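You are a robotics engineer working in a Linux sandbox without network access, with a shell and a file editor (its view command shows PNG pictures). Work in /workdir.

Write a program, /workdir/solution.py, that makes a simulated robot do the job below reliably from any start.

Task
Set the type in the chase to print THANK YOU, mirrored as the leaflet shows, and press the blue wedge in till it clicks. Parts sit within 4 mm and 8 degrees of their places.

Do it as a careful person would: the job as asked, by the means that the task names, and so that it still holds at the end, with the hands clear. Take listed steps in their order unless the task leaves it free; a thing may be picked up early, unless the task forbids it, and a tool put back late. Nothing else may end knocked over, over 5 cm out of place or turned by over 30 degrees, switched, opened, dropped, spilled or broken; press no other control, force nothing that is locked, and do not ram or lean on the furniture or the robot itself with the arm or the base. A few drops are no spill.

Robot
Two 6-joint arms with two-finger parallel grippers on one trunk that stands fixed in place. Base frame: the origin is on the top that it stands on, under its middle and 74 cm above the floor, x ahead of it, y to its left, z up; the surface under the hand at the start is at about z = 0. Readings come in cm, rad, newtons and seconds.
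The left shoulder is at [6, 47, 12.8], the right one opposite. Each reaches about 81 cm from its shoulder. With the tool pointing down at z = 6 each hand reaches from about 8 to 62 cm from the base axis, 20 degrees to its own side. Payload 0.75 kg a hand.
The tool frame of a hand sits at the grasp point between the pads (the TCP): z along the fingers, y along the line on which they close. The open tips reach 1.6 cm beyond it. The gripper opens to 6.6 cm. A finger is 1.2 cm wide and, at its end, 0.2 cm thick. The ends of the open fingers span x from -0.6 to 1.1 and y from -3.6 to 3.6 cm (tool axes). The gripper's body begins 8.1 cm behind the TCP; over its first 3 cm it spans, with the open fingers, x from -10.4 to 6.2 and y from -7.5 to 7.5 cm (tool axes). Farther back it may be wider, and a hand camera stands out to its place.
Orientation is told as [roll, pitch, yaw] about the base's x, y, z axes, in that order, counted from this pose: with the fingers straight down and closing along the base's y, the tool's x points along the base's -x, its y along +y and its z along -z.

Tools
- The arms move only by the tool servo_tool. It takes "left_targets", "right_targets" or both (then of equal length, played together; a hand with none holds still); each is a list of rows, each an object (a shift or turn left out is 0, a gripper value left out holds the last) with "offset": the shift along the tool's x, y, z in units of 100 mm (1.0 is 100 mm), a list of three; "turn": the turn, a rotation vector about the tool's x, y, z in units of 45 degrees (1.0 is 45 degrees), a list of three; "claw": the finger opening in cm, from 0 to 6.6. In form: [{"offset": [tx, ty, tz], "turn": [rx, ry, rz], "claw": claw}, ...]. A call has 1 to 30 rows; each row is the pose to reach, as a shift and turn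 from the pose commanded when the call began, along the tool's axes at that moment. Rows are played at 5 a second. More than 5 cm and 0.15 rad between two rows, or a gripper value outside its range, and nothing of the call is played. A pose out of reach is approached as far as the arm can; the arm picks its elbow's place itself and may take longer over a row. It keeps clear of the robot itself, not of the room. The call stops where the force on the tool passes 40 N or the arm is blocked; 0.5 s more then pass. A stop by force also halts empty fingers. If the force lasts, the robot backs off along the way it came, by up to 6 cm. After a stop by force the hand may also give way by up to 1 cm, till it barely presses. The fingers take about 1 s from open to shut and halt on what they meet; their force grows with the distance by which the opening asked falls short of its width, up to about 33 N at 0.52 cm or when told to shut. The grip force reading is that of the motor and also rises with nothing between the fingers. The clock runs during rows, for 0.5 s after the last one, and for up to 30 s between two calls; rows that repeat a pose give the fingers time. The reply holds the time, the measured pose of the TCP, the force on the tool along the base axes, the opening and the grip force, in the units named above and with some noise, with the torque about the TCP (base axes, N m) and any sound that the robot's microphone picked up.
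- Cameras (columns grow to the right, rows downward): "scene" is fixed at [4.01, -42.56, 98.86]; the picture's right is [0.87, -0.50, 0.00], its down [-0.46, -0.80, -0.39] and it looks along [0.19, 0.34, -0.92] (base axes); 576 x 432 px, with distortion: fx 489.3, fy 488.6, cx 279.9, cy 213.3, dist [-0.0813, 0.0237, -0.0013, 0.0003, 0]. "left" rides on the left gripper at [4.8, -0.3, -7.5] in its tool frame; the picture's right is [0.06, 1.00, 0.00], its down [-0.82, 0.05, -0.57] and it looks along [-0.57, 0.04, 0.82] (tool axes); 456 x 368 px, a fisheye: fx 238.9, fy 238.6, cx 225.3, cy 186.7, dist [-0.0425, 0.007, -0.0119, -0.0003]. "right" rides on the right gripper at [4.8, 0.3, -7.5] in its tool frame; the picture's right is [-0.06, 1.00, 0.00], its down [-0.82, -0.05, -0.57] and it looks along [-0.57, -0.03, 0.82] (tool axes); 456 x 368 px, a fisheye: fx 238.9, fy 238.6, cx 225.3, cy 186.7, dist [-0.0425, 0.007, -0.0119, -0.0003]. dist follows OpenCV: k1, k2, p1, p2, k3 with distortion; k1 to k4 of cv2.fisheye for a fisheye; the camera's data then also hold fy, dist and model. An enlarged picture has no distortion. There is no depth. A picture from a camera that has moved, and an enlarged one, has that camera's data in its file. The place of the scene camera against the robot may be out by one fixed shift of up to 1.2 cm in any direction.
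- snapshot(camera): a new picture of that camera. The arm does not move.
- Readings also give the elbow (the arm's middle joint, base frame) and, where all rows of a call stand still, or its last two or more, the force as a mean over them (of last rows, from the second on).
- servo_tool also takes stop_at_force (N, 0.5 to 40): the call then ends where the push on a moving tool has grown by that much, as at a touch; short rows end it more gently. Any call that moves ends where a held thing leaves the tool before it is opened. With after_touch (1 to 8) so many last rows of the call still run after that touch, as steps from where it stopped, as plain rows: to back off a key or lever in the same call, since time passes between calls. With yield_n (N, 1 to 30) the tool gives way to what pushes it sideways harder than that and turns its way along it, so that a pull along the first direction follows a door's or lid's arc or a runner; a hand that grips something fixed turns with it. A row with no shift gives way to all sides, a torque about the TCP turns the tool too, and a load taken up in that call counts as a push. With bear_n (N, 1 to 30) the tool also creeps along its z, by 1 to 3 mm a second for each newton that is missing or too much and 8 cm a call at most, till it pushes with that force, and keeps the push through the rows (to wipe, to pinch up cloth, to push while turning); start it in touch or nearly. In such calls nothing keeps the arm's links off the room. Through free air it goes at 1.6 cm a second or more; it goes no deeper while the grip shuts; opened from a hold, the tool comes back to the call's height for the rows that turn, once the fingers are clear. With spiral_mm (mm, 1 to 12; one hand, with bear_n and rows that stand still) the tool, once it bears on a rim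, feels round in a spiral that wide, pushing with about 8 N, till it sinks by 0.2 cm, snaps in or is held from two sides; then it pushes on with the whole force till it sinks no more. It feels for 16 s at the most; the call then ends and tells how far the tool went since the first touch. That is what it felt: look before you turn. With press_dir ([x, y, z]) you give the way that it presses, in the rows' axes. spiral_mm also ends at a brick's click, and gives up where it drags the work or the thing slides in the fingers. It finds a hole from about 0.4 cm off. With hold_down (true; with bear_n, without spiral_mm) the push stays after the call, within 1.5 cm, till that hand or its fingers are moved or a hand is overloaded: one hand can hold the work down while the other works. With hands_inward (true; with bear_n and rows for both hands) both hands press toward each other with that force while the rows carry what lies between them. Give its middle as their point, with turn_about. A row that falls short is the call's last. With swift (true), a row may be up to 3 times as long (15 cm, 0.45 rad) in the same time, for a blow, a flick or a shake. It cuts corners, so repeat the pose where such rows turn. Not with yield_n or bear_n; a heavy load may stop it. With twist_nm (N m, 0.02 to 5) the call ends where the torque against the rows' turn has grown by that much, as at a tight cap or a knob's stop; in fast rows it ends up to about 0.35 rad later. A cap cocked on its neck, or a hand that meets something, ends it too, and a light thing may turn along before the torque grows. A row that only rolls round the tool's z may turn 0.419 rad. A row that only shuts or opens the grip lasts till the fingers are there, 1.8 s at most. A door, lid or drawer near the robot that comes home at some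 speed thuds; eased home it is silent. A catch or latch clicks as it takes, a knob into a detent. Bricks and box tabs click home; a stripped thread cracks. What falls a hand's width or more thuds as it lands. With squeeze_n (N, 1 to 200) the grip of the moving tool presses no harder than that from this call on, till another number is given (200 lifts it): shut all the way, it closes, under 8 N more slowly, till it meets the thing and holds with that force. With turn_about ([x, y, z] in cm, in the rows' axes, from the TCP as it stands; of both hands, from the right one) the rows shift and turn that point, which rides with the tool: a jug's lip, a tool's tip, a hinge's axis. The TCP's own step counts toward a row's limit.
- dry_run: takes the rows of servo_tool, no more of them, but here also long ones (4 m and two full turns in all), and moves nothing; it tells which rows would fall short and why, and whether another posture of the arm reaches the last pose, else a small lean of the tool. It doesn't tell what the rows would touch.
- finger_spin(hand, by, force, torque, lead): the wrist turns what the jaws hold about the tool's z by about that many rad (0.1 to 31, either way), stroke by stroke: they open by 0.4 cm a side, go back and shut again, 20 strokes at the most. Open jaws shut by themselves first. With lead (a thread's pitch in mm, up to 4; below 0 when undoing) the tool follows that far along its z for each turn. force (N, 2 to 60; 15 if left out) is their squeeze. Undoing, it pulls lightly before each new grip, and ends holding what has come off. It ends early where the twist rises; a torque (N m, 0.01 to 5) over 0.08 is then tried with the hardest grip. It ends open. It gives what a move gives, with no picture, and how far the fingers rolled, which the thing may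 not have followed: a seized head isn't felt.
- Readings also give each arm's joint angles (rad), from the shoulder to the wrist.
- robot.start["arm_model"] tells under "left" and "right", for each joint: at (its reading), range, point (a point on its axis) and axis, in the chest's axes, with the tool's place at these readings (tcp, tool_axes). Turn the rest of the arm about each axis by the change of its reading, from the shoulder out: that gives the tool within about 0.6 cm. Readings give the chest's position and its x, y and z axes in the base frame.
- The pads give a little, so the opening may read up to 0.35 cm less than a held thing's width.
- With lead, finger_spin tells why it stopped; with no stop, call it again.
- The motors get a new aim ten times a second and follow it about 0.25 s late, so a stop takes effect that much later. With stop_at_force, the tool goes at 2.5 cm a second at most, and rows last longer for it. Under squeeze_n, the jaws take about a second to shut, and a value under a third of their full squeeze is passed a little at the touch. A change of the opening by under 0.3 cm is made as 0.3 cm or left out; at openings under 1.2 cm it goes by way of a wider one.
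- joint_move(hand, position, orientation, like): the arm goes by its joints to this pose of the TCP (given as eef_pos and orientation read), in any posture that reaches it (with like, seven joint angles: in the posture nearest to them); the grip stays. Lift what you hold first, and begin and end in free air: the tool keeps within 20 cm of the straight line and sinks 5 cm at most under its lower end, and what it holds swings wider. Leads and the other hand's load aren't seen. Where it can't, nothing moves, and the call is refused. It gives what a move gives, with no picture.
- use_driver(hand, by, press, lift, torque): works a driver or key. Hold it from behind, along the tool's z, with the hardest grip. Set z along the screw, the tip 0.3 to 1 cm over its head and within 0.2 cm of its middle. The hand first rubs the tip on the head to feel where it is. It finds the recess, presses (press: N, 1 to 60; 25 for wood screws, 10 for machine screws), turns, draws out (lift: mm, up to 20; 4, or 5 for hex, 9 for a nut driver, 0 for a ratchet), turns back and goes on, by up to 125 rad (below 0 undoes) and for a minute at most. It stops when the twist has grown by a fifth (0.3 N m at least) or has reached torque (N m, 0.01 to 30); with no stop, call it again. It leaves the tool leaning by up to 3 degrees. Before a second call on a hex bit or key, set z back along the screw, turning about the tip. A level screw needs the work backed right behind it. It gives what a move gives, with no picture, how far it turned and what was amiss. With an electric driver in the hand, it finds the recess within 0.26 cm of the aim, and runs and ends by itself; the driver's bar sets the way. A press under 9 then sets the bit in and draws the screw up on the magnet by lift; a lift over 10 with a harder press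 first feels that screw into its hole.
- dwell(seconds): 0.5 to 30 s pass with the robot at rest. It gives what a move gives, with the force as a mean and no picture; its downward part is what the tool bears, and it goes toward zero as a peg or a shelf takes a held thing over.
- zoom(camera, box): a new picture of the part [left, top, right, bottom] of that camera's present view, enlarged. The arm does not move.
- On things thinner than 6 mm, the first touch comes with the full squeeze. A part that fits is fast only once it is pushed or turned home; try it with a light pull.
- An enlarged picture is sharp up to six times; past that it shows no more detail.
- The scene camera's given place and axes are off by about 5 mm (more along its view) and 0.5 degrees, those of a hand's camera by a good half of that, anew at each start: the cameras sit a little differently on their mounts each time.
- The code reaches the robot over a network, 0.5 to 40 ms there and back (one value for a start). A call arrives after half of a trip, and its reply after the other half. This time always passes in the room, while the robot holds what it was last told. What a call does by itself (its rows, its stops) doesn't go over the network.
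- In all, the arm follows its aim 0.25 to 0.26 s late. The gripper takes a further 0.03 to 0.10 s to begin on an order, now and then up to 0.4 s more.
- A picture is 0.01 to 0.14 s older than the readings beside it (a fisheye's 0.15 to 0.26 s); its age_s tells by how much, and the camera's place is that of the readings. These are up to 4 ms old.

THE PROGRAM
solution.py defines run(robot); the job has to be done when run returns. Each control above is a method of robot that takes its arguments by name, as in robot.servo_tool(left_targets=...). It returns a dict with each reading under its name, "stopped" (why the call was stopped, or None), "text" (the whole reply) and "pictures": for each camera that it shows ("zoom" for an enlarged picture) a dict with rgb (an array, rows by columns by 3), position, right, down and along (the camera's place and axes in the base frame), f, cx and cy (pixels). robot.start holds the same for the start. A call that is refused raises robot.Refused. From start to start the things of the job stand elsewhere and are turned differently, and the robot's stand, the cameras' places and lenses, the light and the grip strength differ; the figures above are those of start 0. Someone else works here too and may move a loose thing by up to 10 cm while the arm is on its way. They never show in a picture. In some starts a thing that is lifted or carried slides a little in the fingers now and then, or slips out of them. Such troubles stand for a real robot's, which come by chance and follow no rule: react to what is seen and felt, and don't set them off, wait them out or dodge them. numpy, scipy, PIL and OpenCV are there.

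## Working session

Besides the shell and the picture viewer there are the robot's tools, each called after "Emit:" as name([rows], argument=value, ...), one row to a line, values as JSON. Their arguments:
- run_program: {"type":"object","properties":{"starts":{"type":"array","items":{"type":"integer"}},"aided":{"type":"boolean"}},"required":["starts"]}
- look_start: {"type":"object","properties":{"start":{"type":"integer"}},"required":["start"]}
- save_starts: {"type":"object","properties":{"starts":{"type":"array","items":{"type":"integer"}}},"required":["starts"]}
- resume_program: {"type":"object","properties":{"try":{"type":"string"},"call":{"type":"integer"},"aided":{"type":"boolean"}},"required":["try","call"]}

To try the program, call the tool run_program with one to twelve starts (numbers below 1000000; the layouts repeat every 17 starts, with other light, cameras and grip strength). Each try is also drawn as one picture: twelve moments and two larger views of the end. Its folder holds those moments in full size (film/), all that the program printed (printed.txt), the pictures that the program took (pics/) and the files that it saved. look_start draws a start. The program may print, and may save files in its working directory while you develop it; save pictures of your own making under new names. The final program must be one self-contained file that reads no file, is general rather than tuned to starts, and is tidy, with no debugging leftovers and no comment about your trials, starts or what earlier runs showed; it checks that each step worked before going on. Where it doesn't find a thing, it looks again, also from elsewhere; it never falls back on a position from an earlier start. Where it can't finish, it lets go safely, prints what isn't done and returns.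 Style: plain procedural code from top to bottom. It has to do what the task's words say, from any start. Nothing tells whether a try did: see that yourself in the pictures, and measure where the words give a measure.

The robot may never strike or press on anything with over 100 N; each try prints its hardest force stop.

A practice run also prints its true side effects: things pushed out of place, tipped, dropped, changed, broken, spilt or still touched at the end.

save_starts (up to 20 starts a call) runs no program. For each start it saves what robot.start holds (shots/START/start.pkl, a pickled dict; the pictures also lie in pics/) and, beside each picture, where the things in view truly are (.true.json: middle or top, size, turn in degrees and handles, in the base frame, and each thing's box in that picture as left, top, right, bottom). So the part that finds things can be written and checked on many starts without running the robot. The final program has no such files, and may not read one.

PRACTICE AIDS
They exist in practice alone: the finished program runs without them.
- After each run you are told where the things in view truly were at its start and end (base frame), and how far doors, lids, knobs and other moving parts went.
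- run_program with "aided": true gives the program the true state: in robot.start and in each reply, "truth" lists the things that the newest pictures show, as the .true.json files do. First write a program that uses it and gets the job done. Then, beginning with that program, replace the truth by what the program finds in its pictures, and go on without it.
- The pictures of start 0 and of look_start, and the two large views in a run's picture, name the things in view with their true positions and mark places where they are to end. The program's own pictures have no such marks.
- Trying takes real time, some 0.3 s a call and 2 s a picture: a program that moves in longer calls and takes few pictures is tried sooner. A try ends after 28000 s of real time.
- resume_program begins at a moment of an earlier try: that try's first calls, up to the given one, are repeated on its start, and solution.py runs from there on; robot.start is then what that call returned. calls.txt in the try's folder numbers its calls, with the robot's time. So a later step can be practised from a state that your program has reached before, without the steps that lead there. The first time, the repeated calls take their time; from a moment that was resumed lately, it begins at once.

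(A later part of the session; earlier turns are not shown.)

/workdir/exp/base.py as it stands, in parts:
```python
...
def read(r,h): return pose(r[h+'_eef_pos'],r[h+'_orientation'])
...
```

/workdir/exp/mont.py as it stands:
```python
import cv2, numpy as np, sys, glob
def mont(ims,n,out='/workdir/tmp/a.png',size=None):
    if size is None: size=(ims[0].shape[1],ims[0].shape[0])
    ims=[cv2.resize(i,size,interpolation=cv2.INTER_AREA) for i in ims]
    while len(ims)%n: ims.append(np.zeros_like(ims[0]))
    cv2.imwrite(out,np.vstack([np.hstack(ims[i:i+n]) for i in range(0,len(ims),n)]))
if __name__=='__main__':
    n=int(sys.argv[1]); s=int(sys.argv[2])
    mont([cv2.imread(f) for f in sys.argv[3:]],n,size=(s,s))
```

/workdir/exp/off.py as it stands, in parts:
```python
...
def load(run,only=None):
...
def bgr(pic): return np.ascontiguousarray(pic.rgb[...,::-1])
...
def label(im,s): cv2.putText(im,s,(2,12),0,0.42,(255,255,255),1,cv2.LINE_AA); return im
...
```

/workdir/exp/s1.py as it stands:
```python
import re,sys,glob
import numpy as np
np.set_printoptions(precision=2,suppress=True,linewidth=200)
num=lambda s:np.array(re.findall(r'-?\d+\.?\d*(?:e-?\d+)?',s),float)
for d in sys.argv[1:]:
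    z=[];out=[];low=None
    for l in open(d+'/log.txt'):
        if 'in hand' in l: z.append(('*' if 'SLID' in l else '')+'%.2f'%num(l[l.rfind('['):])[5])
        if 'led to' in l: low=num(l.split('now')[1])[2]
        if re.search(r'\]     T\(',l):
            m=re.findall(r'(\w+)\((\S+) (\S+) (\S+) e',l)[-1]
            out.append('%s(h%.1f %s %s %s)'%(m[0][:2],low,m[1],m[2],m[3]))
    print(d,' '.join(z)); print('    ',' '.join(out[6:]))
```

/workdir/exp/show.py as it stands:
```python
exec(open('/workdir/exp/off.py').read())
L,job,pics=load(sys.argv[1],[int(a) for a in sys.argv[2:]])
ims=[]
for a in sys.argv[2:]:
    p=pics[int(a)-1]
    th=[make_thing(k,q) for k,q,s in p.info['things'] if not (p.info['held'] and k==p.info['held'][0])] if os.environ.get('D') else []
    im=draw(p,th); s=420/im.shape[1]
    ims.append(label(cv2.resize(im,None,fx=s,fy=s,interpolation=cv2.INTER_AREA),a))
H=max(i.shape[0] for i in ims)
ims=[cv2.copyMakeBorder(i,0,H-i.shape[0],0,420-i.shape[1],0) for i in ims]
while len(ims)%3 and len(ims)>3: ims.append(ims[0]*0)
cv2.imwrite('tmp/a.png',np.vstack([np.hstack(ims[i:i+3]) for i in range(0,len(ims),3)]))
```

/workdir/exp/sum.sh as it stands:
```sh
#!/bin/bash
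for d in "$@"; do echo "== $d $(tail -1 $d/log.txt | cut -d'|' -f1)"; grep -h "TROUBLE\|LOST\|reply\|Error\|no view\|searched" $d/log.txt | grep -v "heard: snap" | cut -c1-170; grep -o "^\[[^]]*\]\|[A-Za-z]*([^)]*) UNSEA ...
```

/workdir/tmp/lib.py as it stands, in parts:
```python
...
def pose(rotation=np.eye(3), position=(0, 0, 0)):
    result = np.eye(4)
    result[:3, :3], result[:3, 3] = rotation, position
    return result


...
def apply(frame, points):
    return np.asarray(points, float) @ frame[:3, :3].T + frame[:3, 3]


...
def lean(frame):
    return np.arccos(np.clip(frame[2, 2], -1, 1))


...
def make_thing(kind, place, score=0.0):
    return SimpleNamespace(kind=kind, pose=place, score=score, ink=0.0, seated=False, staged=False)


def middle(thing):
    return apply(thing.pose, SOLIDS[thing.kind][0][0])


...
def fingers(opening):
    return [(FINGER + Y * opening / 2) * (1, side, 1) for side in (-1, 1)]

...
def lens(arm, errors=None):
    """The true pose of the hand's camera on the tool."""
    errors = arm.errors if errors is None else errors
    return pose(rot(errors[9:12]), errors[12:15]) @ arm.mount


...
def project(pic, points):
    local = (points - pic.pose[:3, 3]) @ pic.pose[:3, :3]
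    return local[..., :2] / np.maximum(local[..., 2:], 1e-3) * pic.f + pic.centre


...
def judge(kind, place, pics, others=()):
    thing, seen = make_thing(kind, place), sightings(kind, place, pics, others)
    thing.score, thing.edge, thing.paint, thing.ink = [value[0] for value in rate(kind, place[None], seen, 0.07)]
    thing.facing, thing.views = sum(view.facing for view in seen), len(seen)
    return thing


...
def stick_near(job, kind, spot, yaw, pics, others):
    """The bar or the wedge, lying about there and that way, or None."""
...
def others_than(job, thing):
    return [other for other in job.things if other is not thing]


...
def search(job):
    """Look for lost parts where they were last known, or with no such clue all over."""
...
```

```bash
cd /workdir; exp/sum.sh runs/022_*; grep "review chase\|led to\|CHECK\|in hand" runs/022_start34/log.txt | cut -c1-150 | awk '/CHECKPOINT 5_0/{f=1} f' ; python3 exp/s1.py runs/022_* | grep "he("
```

```text
== runs/022_start14 [1094
== runs/022_start15 [1308
[246|c61|p38] TROUBLE the part is not in the fingers
[246|c61|p38] LOST T [17.7   1.74  2.64]
[289|c74|p42] searched: [('chase', [30.0, -8.0]), ('wedge', [39.0, -14.0]), ('bar', [44.0, -22.0]), ('A', [36.0, -39.0]), ('O', [38.0, 16.0]), ('N', [17.0, 12.0]), ('hear
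[1132|c381|p134] TROUBLE the part is not in the fingers
[1132|c381|p134] LOST wedge [ 37.6  -24.57   5.54]
[1151|c388|p138] searched: [('chase', [30.0, -8.0]), ('E', [23.0, -34.0]), ('V', [23.0, 6.0]), ('L', [29.0, -21.0]), ('wedge', [37.0, -25.0])]
== runs/022_start16 [1239
== runs/022_start28 [1247
== runs/022_start34 [1186
[850|c278|p104] LOST U [42.71  5.92  1.84]
[896|c289|p108] searched: [('chase', [32.0, -18.0]), ('wedge', [43.0, -38.0]), ('blank', [50.0, -43.0]), ('E', [24.0, -44.0]), ('V', [24.0, -4.0]), ('L', [30.0, -32.0]), 
== runs/022_start35 [1304
[800|c264|p96] LOST O [31.72  1.41  1.83]
[800|c264|p96] TROUBLE the part has been moved
[836|c272|p100] searched: [('chase', [30.0, -13.0]), ('wedge', [46.0, -27.0]), ('U', [36.0, 13.0]), ('E', [23.0, -39.0]), ('V', [23.0, 0.0]), ('heart', [27.0, 16.0]), ('L
[1144|c377|p130] TROUBLE no way to move the wedge
== runs/022_start36 [1083
[579|c183|p77] LOST heart [34.89 -7.4   1.87]
[973|c319|p114] searched: [('chase', [30.0, -18.0]), ('wedge', [42.0, -38.0]), ('E', [23.0, -44.0]), ('V', [23.0, -5.0]), ('L', [29.0, -32.0]), ('heart', [41.0, -6.0])]
[558|c179|p72] CHECKPOINT 5_0 call 323
[589|c188|p77]    in hand kept 0.61/0.61 e0.73 p0.81 i0.00 [ 0.06  0.52  0.11  0.03  0.02 -0.01]
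[597|c191|p77]    led to [-0.03 -0.98  0.12] now [ 0.03 -1.07  0.13] [ 0.07 -0.07 -0.01] F [-0.1  1.2  5.5]
[609|c196|p79] review chase e0.73 [-0.25  0.05 -0.08  0.  ]
[609|c196|p79] CHECKPOINT 6_0 call 353
[640|c205|p83]    in hand kept 1.16/1.16 e0.71 p0.96 i0.85 [ 0.01  0.69  0.05  0.05  0.05 -0.04]
[646|c207|p83]    led to [-0.35 -1.37  0.49] now [-0.32 -1.3   0.65] [ 0.05 -0.15  0.04] F [0.5 1.9 4.7]
[648|c208|p83]    led to [-0.35  0.12  0.49] now [-0.32 -0.07  0.52] [ 0.03 -0.14  0.2 ] F [-9.1 -7.5 -0.2]
[650|c209|p83]    led to [ 0.2  -0.03  0.49] now [-0.05 -0.1   0.51] [0.16 0.16 0.38] F [ 5.5 10.7 -2.5]
[651|c210|p83]    led to [ 0.08 -0.06  0.34] now [-0.09 -0.09  0.46] [ 0.18  0.28 -0.07] F [-2.   0.7 10.5]
[663|c215|p85] review chase e0.70 [0.47 0.21 0.02 0.  ]
[663|c215|p85] CHECKPOINT 7_0 call 384
[694|c224|p89]    in hand kept 1.19/1.21 e0.71 p0.86 i0.92 [ 0.08  0.93  0.03  0.02  0.01 -0.14]
[699|c226|p89]    led to [-0.41 -0.41  0.67] now [-0.33 -0.27  0.62] [-0.08  0.24  0.21] F [0. 3. 5.]
[701|c227|p89]    led to [-0.41  0.12  0.67] now [-0.36 -0.22  0.47] [-0.75 -0.29 -0.  ] F [-12.7  -9.8   0.8]
[703|c228|p89]    led to [ 0.2  -0.03  0.67] now [-0.1  -0.21  0.59] [-0.16  0.19  0.27] F [ 5.4 12.2 -3.8]
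[704|c229|p89]    led to [ 0.08 -0.06  0.52] now [-0.1  -0.2   0.63] [-0.15  0.3  -0.01] F [ 4.1  8.6 -3.5]
[717|c234|p91] review chase e0.69 [ 0.84  0.36 -0.03  0.  ]
[717|c234|p91] CHECKPOINT 8_0 call 415
[766|c250|p94] CHECKPOINT 8_1 call 438
[789|c258|p98]    in hand kept 1.16/1.15 e0.69 p0.97 i0.84 [ 0.13  0.2  -0.02 -0.01  0.03 -0.02]
[796|c261|p98]    led to [-0.58 -0.43  0.36] now [-0.65 -0.47  0.31] [ 0.06 -0.02  0.  ] F [1.7 1.5 4.9]
[798|c262|p98]    led to [-0.58  0.12  0.36] now [-0.72 -0.24  0.3 ] [-0.45 -0.44  0.12] F [-11.4  -9.    0. ]
[800|c263|p98]    led to [ 0.2  -0.03  0.36] now [ 0.02 -0.26  0.27] [-0.36  0.27  0.03] F [ 5.5 11.3 -3. ]
[801|c264|p98]    led to [ 0.08 -0.06  0.21] now [ 0.04 -0.25  0.17] [-0.47  0.28 -0.07] F [-8.5 -6.7  1.7]
[813|c269|p100] review chase e0.68 [-0.1   0.46 -0.07  0.  ]
[813|c269|p100] CHECKPOINT 9_0 call 469
[936|c301|p111] CHECKPOINT 9_1 call 524
[965|c311|p115]    in hand SLID 1.11/1.20 e0.73 p0.99 i0.85 [-0.22  2.26  0.22  0.08  0.05 -0.02]
[970|c313|p115]    led to [-0.4  -0.45  0.56] now [-0.39 -0.46  0.57] [-0.16 -0.25  0.28] F [2.4 2.3 3.8]
[972|c314|p115]    led to [-0.4   0.12  0.56] now [-0.57 -0.2   0.48] [-0.34 -0.26  0.27] F [-12.3 -10.7  -0.2]
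[974|c315|p115]    led to [ 0.2  -0.03  0.56] now [-0.07 -0.19  0.54] [-0.15  0.04  0.4 ] F [ 4.8 14.4 -2.3]
[975|c316|p115]    led to [ 0.08 -0.06  0.41] now [-0.08 -0.17  0.57] [0.07 0.34 0.13] F [ 5.6 11.9 -2.7]
[986|c321|p117] review chase e0.68 [-0.24  0.27  0.05 -0.  ]
[986|c321|p117] CHECKPOINT 10_0 call 556
[1031|c336|p120] CHECKPOINT 10_1 call 578
[1072|c352|p123] CHECKPOINT 10_2 call 602
[1101|c361|p127]    in hand SLID 1.10/1.18 e0.71 p0.94 i0.87 [ 0.29 -4.72  0.24  0.13  0.05 -0.23]
[1108|c363|p127]    led to [ 0.1  -0.37  0.75] now [ 0.04 -0.56  0.81] [0.06 0.27 0.06] F [1.1 2.7 4.2]
[1110|c364|p127]    led to [0.05 0.1  0.75] now [-0.02 -0.05  0.78] [-0.05  0.03 -0.07] F [-7.6 -9.6 -0.4]
[1112|c365|p127]    led to [ 0.08 -0.06  0.6 ] now [ 0.02 -0.09  0.69] [-0.07  0.09  0.11] F [ 2.5  7.6 10.3]
[1124|c370|p129] review chase e0.73 [-0.28  0.01 -0.03 -0.  ]
[1124|c370|p129] CHECKPOINT 11_0 call 632
[1160|c381|p134]    in hand kept 0.85/0.87 e0.58 p0.65 i0.00 [-0.05 -1.6   0.   -0.09  0.02 -0.05]
[1170|c384|p134]    led to [-0.03 -0.17  0.12] now [-0.08 -0.15  0.32] [0.09 0.27 0.25] F [ 0.  -0.8  8.4]
[1172|c385|p134]    led to [-0.08 -0.12 -0.3 ] now [-0.17 -0.08  0.19] [0.19 0.45 0.26] F [ 1.5  2.1 16.6]
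[1174|c386|p134]    led to [-0.08 -0.12 -0.55] now [-0.13 -0.07  0.09] [0.25 0.51 0.16] F [-1.6 -4.2 18.2]
[1176|c387|p134]    led to [-0.08 -0.12 -0.08] now [-0.12 -0.06  0.1 ] [0.21 0.16 0.25] F [ -7.1 -11.4   3.5]
[1186|c392|p136] review chase e0.68 [0.03 0.05 0.06 0.  ]
     he(h0.3 -0.02 -0.14 1) Y(h0.3 -0.00 -0.15 1) O(h0.1 -0.00 -0.10 1) U(h0.1 -0.15 -0.34 0) he(h0.4 -0.03 -0.10 -1) we(h-0.0 -0.07 -0.15 0)
     he(h0.4 -0.20 -0.09 -0) Y(h0.4 -0.12 -0.10 -0) O(h0.4 -0.08 -0.08 -1) U(h0.3 -0.20 -0.23 -0) he(h0.5 -0.05 -0.08 0) he(h0.5 -0.00 -0.08 0) we(h0.1 -0.10 -0.17 -0)
     he(h0.3 -0.04 -0.11 -0) Y(h0.5 0.02 -0.10 -0) O(h0.6 -0.02 -0.08 -0) U(h0.4 -0.01 -0.05 1) he(h0.6 -0.04 -0.09 1) we(h0.1 -0.04 -0.17 0)
     he(h0.5 -0.06 -0.10 1) Y(h0.7 -0.12 -0.10 -0) O(h0.6 -0.13 -0.09 0) U(h0.7 -0.13 -0.09 -1) he(h0.1 -0.04 -0.10 0) we(h0.0 -0.10 -0.19 -0)
     he(h0.5 -0.05 -0.18 -1) Y(h0.6 -0.22 -0.53 -0) O(h0.2 -0.04 -0.33 -0) U(h0.6 -0.31 -0.35 -0) he(h0.7 -0.05 -0.17 0) we(h0.1 -0.03 -0.17 0)
     he(h0.4 -0.14 -0.07 -0) Y(h0.4 -0.07 -0.05 -0) Y(h0.4 -0.03 -0.05 0) O(h0.3 -0.08 -0.20 -1) U(h0.5 -0.08 -0.13 -2) he(h0.6 -0.01 -0.11 0) he(h0.6 0.04 -0.11 2) we(h0.1 -0.05 -0.17 -0)
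     he(h0.5 -0.09 -0.08 1) Y(h0.3 -0.05 -0.11 0) O(h0.6 -0.11 -0.09 -1) U(h0.3 0.03 -0.07 -0) he(h0.6 -0.05 -0.11 1) we(h0.1 -0.09 -0.15 -0)
```

```bash
cd /workdir; export OMP_NUM_THREADS=1 OPENBLAS_NUM_THREADS=1; cat > exp/k1.py <<'E'
exec(open('/workdir/exp/off.py').read())
import re
ims=[]
for run in sys.argv[1:]:
    ns=[int(re.search(r'\|p(\d+)',l).group(1)) for l in open('runs/%s/log.txt'%run) if 'review chase' in l]
    n=ns[0]
    L,job,pics=load(run,[n]); p=pics[n-1]
    print(run,job.setter.name,job.setter.errors[9:12]*57,job.setter.errors[12:15],p.info['opening'],p.rgb.shape)
    im=np.clip(bgr(p)*1.6,0,255).astype('u1'); q=SimpleNamespace(**dict(vars(p),pose=lens(job.setter)))
    for f in fingers(p.info['opening']):
        for x in project(q,f[f[:,2]>1.5]): cv2.circle(im,tuple((x*16).astype(int)),24,(0,255,255),-1,cv2.LINE_AA,4)
    ims.append(label(cv2.resize(im,(500,500)),run))
cv2.imwrite('tmp/a.png',np.vstack([np.hstack(ims[:3]),np.hstack(ims[3:6])]))
E
python3 exp/k1.py 022_start34 022_start14 022_start16 022_start28 022_start35 022_start36
```

```text
022_start34 right [ 0.07 -0.32  0.03] [-0.18  0.03  0.12] 6.58 (456, 456, 3)
022_start14 left [-0.03 -0.09 -0.  ] [-0.31 -0.01  0.08] 6.58 (456, 456, 3)
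022_start16 right [ 0.29 -0.09  0.07] [-0.3  -0.17  0.21] 6.58 (456, 456, 3)
022_start28 right [ 0.16 -0.2  -0.08] [-0.18  0.03  0.17] 6.57 (456, 456, 3)
022_start35 right [0.08 0.12 0.  ] [-0.57 -0.07  0.4 ] 6.59 (456, 456, 3)
022_start36 right [-0.03 -0.16  0.02] [ 0.3  -0.07 -0.08] 6.58 (456, 456, 3)
```

View /workdir/tmp/a.png

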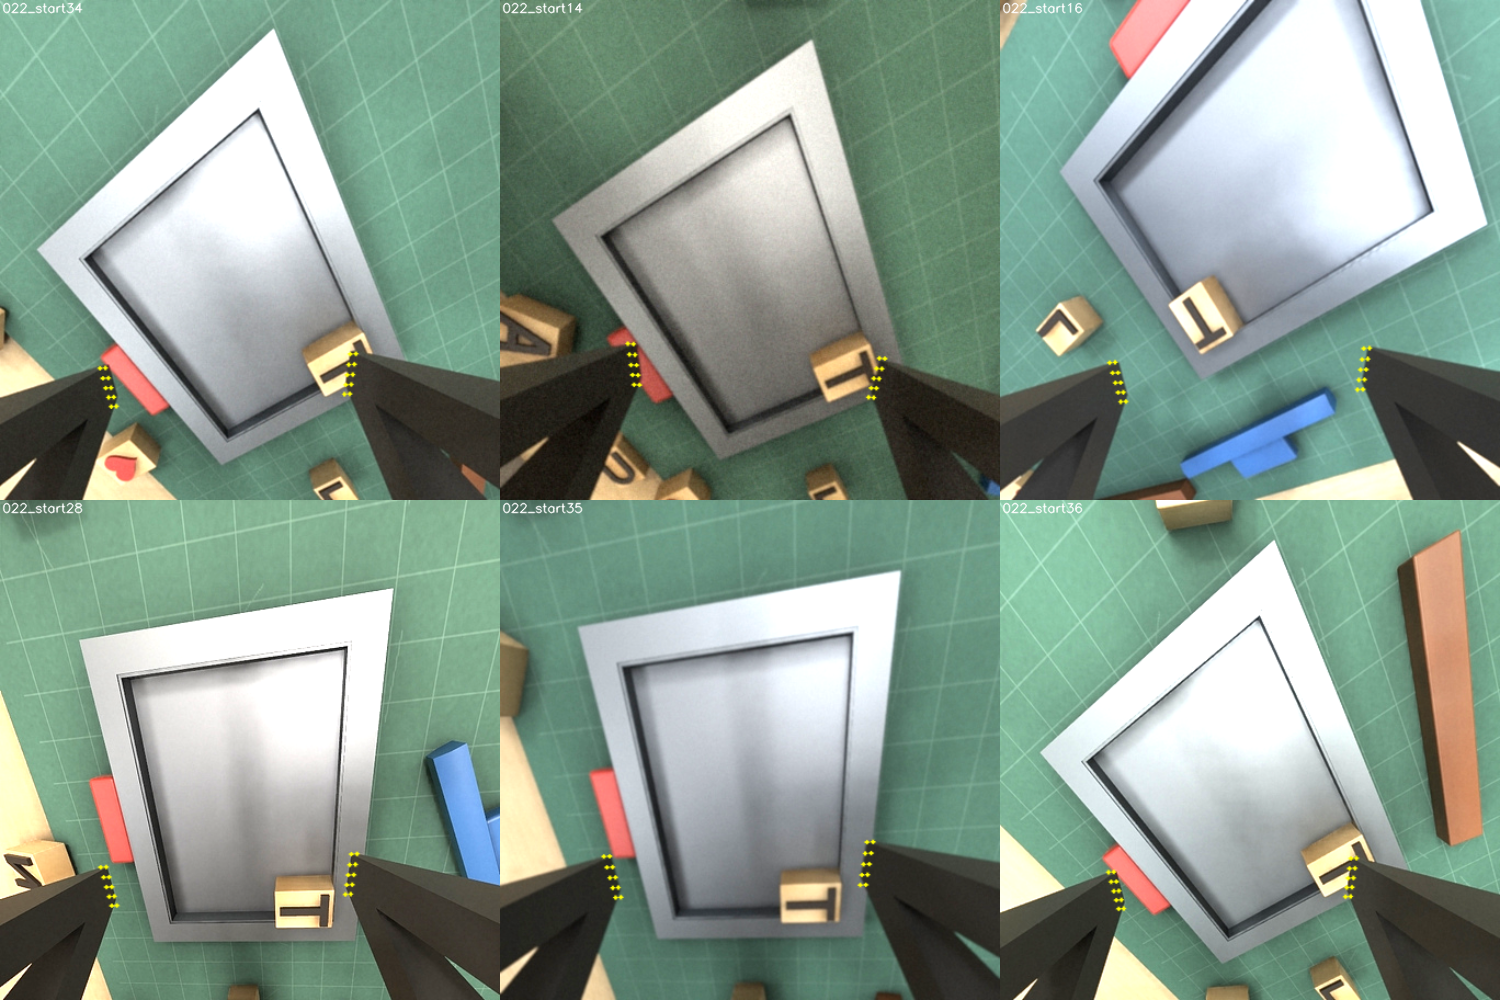

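```bash
cd /workdir; export OMP_NUM_THREADS=1 OPENBLAS_NUM_THREADS=1; grep -B5 -A7 "TROUBLE the part is not" runs/022_start15/log.txt | cut -c1-190; grep -B3 -A12 "no way to" runs/022_start35/log.txt | cut -c1-190; D=1 python3 exp/show.py 022_start15 36 37 38 132 133 134
```

```text
[194|c54|p35] CHECKPOINT 0_0 call 122
[232|c56|p37] inspected T -> T e0.64 p0.94 i0.91 f2.0
[232|c56|p37]     est T [17.39  1.58  1.69] yaw -68.9 lean 21.1 | true [17.35  1.55  1.7 ] -71.0 21 [0.0, 3.4] err [ 0.04  0.03 -0.01]
[240|c58|p38] pick T right tilt 10 w2.2 e0.81 p1.00 i0.96 [ 0.05 -0.01  0.02]
[246|c61|p38]    closed 0.0 miss [-0.   -0.   -0.14  0.01 -0.04  0.1 ]
[246|c61|p38] TROUBLE the part is not in the fingers
[246|c61|p38] LOST T [17.7   1.74  2.64]
[252|c64|p38] CHECKPOINT 0_2 call 138
[289|c74|p42] searched: [('chase', [30.0, -8.0]), ('wedge', [39.0, -14.0]), ('bar', [44.0, -22.0]), ('A', [36.0, -39.0]), ('O', [38.0, 16.0]), ('N', [17.0, 12.0]), ('heart', [19.0, -4.0]), (
[298|c76|p44] inspected T -> T e0.61 p0.94 i0.95 f2.0
[298|c76|p44]     est T [12.12  4.43  1.16] yaw -64.9 lean 0.0 | true [12.15  4.45  1.2 ] -65.0 0 [0.0, 2.3] err [-0.02 -0.03 -0.04]
[312|c80|p45] pick T right tilt 0 w2.2 e0.58 p0.92 i0.96 [-0.    0.14  0.02]
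[318|c83|p45]    closed 2.07 miss [ 0.1   0.31  0.08 -0.01 -0.07  0.01]
--
[1116|c375|p131] CHECKPOINT 11_2 call 640
[1121|c377|p133] inspected wedge -> wedge e0.50 p0.86 i0.00 f0.0
[1121|c377|p133]     est wedge [ 37.22 -24.73   3.44] yaw 89.8 lean 7.8 | true [ 36.45 -24.85   1.5 ] -90.0 99 [0.5, 2.6] err [0.77 0.12 1.94]
[1126|c378|p134] pick wedge right tilt 8 w4.4 e0.50 p0.91 i0.00 [ 0.51 -0.05 -0.  ]
[1132|c381|p134]    closed 0.0 miss [ 0.11  0.01  0.23 -0.02 -0.02  0.01]
[1132|c381|p134] TROUBLE the part is not in the fingers
[1132|c381|p134] LOST wedge [ 37.6  -24.57   5.54]
[1137|c384|p134] CHECKPOINT 11_4 call 655
[1151|c388|p138] searched: [('chase', [30.0, -8.0]), ('E', [23.0, -34.0]), ('V', [23.0, 6.0]), ('L', [29.0, -21.0]), ('wedge', [37.0, -25.0])]
[1160|c390|p140] inspected wedge -> wedge e0.62 p0.95 i0.00 f0.0
[1160|c390|p140]     est wedge [ 36.42 -24.86   1.61] yaw 89.9 lean 100.3 | true [ 36.45 -24.85   1.5 ] -90.0 99 [0.5, 2.6] err [-0.03 -0.01  0.11]
[1164|c391|p141] pick wedge right tilt 10 w3.2 e0.67 p0.80 i0.00 [-0.03  0.03 -0.  ]
[1170|c394|p141]    closed 3.09 miss [ 0.12 -0.2   0.05 -0.12 -0.02 -0.1 ]
[1136|c375|p128] CHECKPOINT 11_0 call 633
[1144|c377|p130] inspected wedge -> wedge e0.58 p0.91 i0.00 f0.0
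[1144|c377|p130]     est wedge [ 46.98 -27.26   1.28] yaw 73.9 lean 84.7 | true [ 46.99 -27.34   1.6 ] 75.0 90 [0.8, 2.4] err [-0.01  0.08 -0.32]
[1144|c377|p130] TROUBLE no way to move the wedge
[1144|c377|p130] CHECKPOINT 11_2 call 639
[1151|c379|p132] inspected wedge -> wedge e0.61 p0.90 i0.00 f0.0
[1151|c379|p132]     est wedge [ 46.87 -27.24   1.5 ] yaw 74.4 lean 95.1 | true [ 46.99 -27.34   1.6 ] 75.0 90 [0.8, 2.4] err [-0.12  0.1  -0.1 ]
[1155|c380|p133] pick wedge right tilt 5 w3.2 e0.64 p0.99 i0.00 [ 0.03  0.01 -0.  ]
[1160|c383|p133]    closed 3.14 miss [-0.27  0.04 -0.14 -0.01 -0.06 -0.09]
[1172|c386|p133] put wedge at [ 43.59 -26.44] tilt 1, left 0
[1180|c390|p133] CHECKPOINT 11_3 call 659
[1185|c392|p135] inspected wedge -> wedge e0.61 p0.97 i0.00 f0.0
[1185|c392|p135]     est wedge [ 41.93 -26.53   1.62] yaw -88.4 lean 86.2 | true [ 41.99 -26.54   1.6 ] -90.0 90 [0.8, 2.4] err [-0.05  0.01  0.02]
[1192|c394|p136] pick wedge right tilt 45 w4.4 e0.57 p0.93 i0.00 [0.09 0.15 0.03]
[1199|c397|p136]    closed 4.29 miss [-0.14 -0.13  0.04 -0.1   0.03 -0.01]
[1210|c400|p136] put wedge at [ 41.69 -34.44] tilt 41, left 0
```

View /workdir/tmp/a.png

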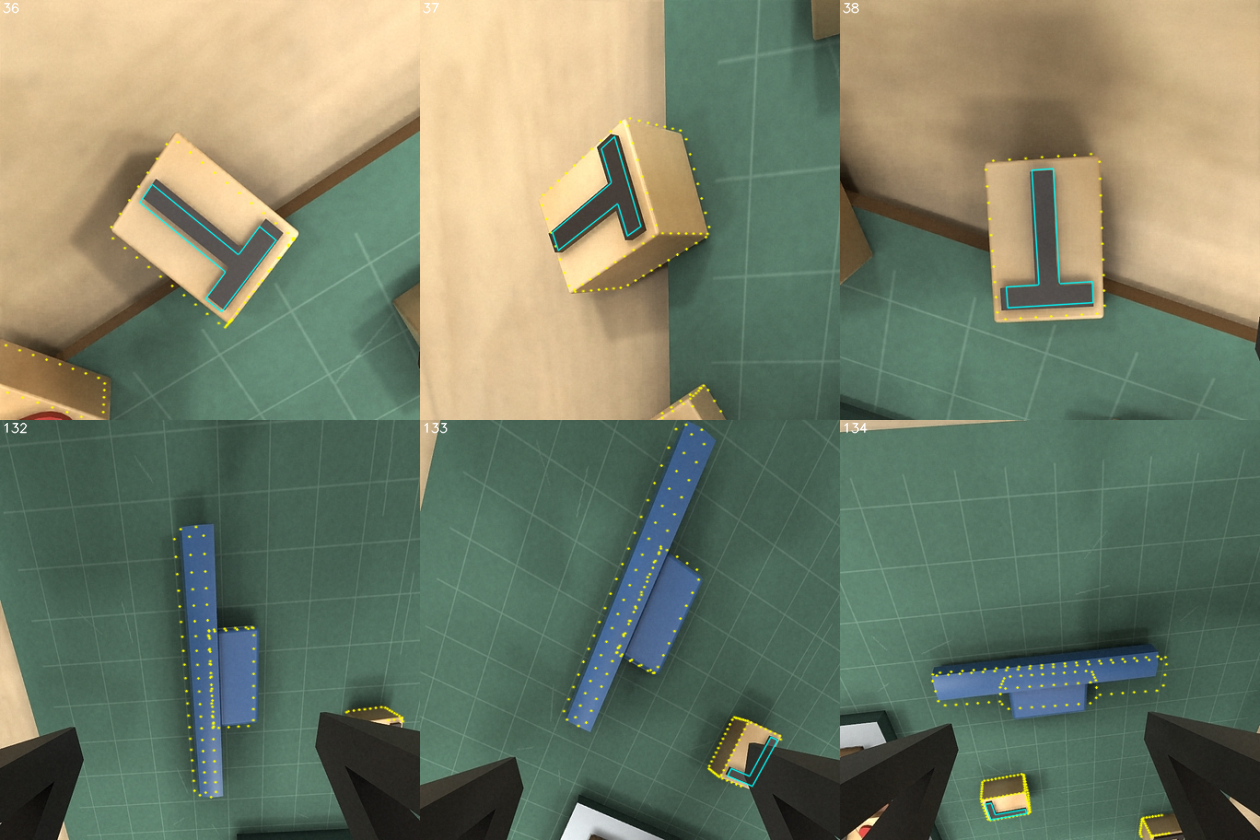

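```bash
cd /workdir; export OMP_NUM_THREADS=1 OPENBLAS_NUM_THREADS=1; sed -n '/CHECKPOINT 11_0/,/CHECKPOINT 11_2/p' runs/022_start15/log.txt | cut -c1-170; cat > exp/w1.py <<'E'
exec(open('/workdir/exp/off.py').read())
L,job,pics=load('022_start15',[132,133]); pics=[p for p in pics if p]
job.things=[make_thing(k,q) for k,q,s in pics[1].info['things']]
for t,(k,q,s) in zip(job.things,pics[1].info['things']): t.seated=s
w=[t for t in job.things if t.kind=='wedge'][0]; others=others_than(job,w)
print([p.pose[:3,3]-middle(w) for p in pics])
d=lambda t:(np.round(apply(t.pose,1.6*Z),2),round(np.degrees(lean(t.pose))),round(t.score,2),round(getattr(t,'edge',0),2),round(getattr(t,'paint',0),2))
print('prior',d(judge('wedge',w.pose,pics,others)), d(match('wedge',w.pose,pics,[.06]*3+[.25]*3,others)))
m0=match
def match(*a):
    r=m0(*a); print('  ',d(make_thing(a[0],a[1])),'->',d(r)); return r
p0=pick_best
def pick_best(job,g,*a):
    for t in sorted(g,key=lambda t:-t.score)[:8]: print('guess',d(t))
    return p0(job,g,*a)
print(d(stick_near(job,'wedge',middle(w),np.arctan2(w.pose[1,0],w.pose[0,0]),pics,others)))
E
python3 exp/w1.py
```

```text
[1053|c350|p125] CHECKPOINT 11_0 call 601
[1062|c352|p127] inspected wedge -> wedge e0.65 p0.91 i0.00 f0.0
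[1062|c352|p127]     est wedge [ 37.94 -14.08   1.5 ] yaw 90.6 lean 87.1 | true [ 38.05 -14.05   1.6 ] -88.0 90 [0.8, 2.4] err [-0.11 -0.04 -0.1 ]
[1069|c354|p128] pick wedge right tilt 17 w4.4 e0.62 p0.93 i0.00 [0.16 0.15 0.03]
[1075|c357|p128]    closed 4.28 miss [-0.14 -0.14  0.15  0.04  0.04  0.05]
[1080|c359|p128] put wedge at [ 38.25 -24.85] tilt 20, left 0
[1087|c363|p128] CHECKPOINT 11_1 call 621
[1093|c365|p130] inspected wedge -> wedge e0.61 p0.89 i0.00 f0.0
[1093|c365|p130]     est wedge [ 36.51 -24.93   1.68] yaw 89.6 lean 99.1 | true [ 36.45 -24.95   1.6 ] -91.0 90 [0.8, 2.4] err [0.06 0.01 0.08]
[1098|c366|p131] pick wedge right tilt 9 w3.2 e0.64 p0.84 i0.00 [ 0.03 -0.   -0.02]
[1104|c369|p131]    closed 3.16 miss [-0.09 -0.13 -0.14 -0.1   0.05 -0.06]
[1108|c371|p131] put wedge at [ 38.25 -24.85] tilt 0, left 0
[1116|c375|p131] CHECKPOINT 11_2 call 640
[array([ 0.03, -3.56, 18.39]), array([-0.02,  3.67, 18.39])]
prior (array([ 36.65, -24.85,   1.6 ]), 90, np.float64(0.19), np.float64(0.25), np.float64(0.87)) (array([ 36.43, -24.85,   1.51]), 99, np.float64(0.99), np.float64(0.63), np.float64(0.96))
guess (array([ 36.63, -24.85,   1.97]), 63, np.float64(0.79), 0, 0)
guess (array([ 37.35, -24.85,   2.4 ]), 0, np.float64(0.76), 0, 0)
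guess (array([ 36.34, -24.9 ,   1.97]), 63, np.float64(0.75), 0, 0)
guess (array([ 36.34, -24.8 ,   1.97]), 63, np.float64(0.74), 0, 0)
guess (array([ 37.35, -24.74,   3.15]), 7, np.float64(0.7), 0, 0)
guess (array([ 36.63, -24.8 ,   2.73]), 63, np.float64(0.7), 0, 0)
guess (array([ 36.25, -24.85,   1.6 ]), 90, np.float64(0.7), 0, 0)
guess (array([ 37.35, -25.25,   3.15]), 7, np.float64(0.7), 0, 0)
   (array([ 36.63, -24.85,   1.97]), 63, 0.0, 0, 0) -> (array([ 36.68, -24.87,   2.33]), 60, np.float64(0.49), np.float64(0.41), np.float64(0.82))
   (array([ 37.35, -24.85,   2.4 ]), 0, 0.0, 0, 0) -> (array([ 37.22, -24.87,   2.85]), 3, np.float64(0.55), np.float64(0.49), np.float64(0.88))
   (array([ 37.35, -24.74,   3.15]), 7, 0.0, 0, 0) -> (array([ 37.22, -24.73,   3.44]), 8, np.float64(0.56), np.float64(0.5), np.float64(0.86))
   (array([ 37.22, -24.73,   3.44]), 8, 0.0, 0, 0) -> (array([ 37.22, -24.73,   3.43]), 8, np.float64(0.56), np.float64(0.5), np.float64(0.86))
   (array([ 37.18, -24.82,   2.4 ]), 0, 0.0, 0, 0) -> (array([ 37.24, -24.98,   2.4 ]), 0, np.float64(0.47), np.float64(0.45), np.float64(0.94))
(array([ 37.22, -24.73,   3.43]), 8, np.float64(0.56), np.float64(0.5), np.float64(0.86))
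```

```bash
cd /workdir && cat build.sh && wc -l src/*.py && ls runs | tail -5
```

```text
#!/bin/bash
# usage: build.sh [checkpoint.pkl]   (debug build)
cd /workdir
cat src/a_geom.py src/a2_parts.py src/b_motion.py src/c_pictures.py src/d_ways.py src/e*.py src/f*.py src/g*.py src/h*.py src/dbg.py src/main.py > tmp/lib.py
cp tmp/lib.py solution.py
if [ -n "$1" ]; then echo "RESUME = '/workdir/$1'" >> solution.py; else echo "RESUME = None" >> solution.py; fi
python3 -c "import ast;ast.parse(open('/workdir/solution.py').read())"
   67 src/a2_parts.py
   81 src/a_geom.py
  246 src/b_motion.py
  148 src/c_pictures.py
  115 src/d_ways.py
   72 src/dbg.py
  207 src/e1_match.py
  295 src/e2_find.py
  208 src/f_survey.py
  167 src/g_plan.py
  311 src/h_work.py
   69 src/main.py
 1986 total
022_start16
022_start28
022_start34
022_start35
022_start36
```

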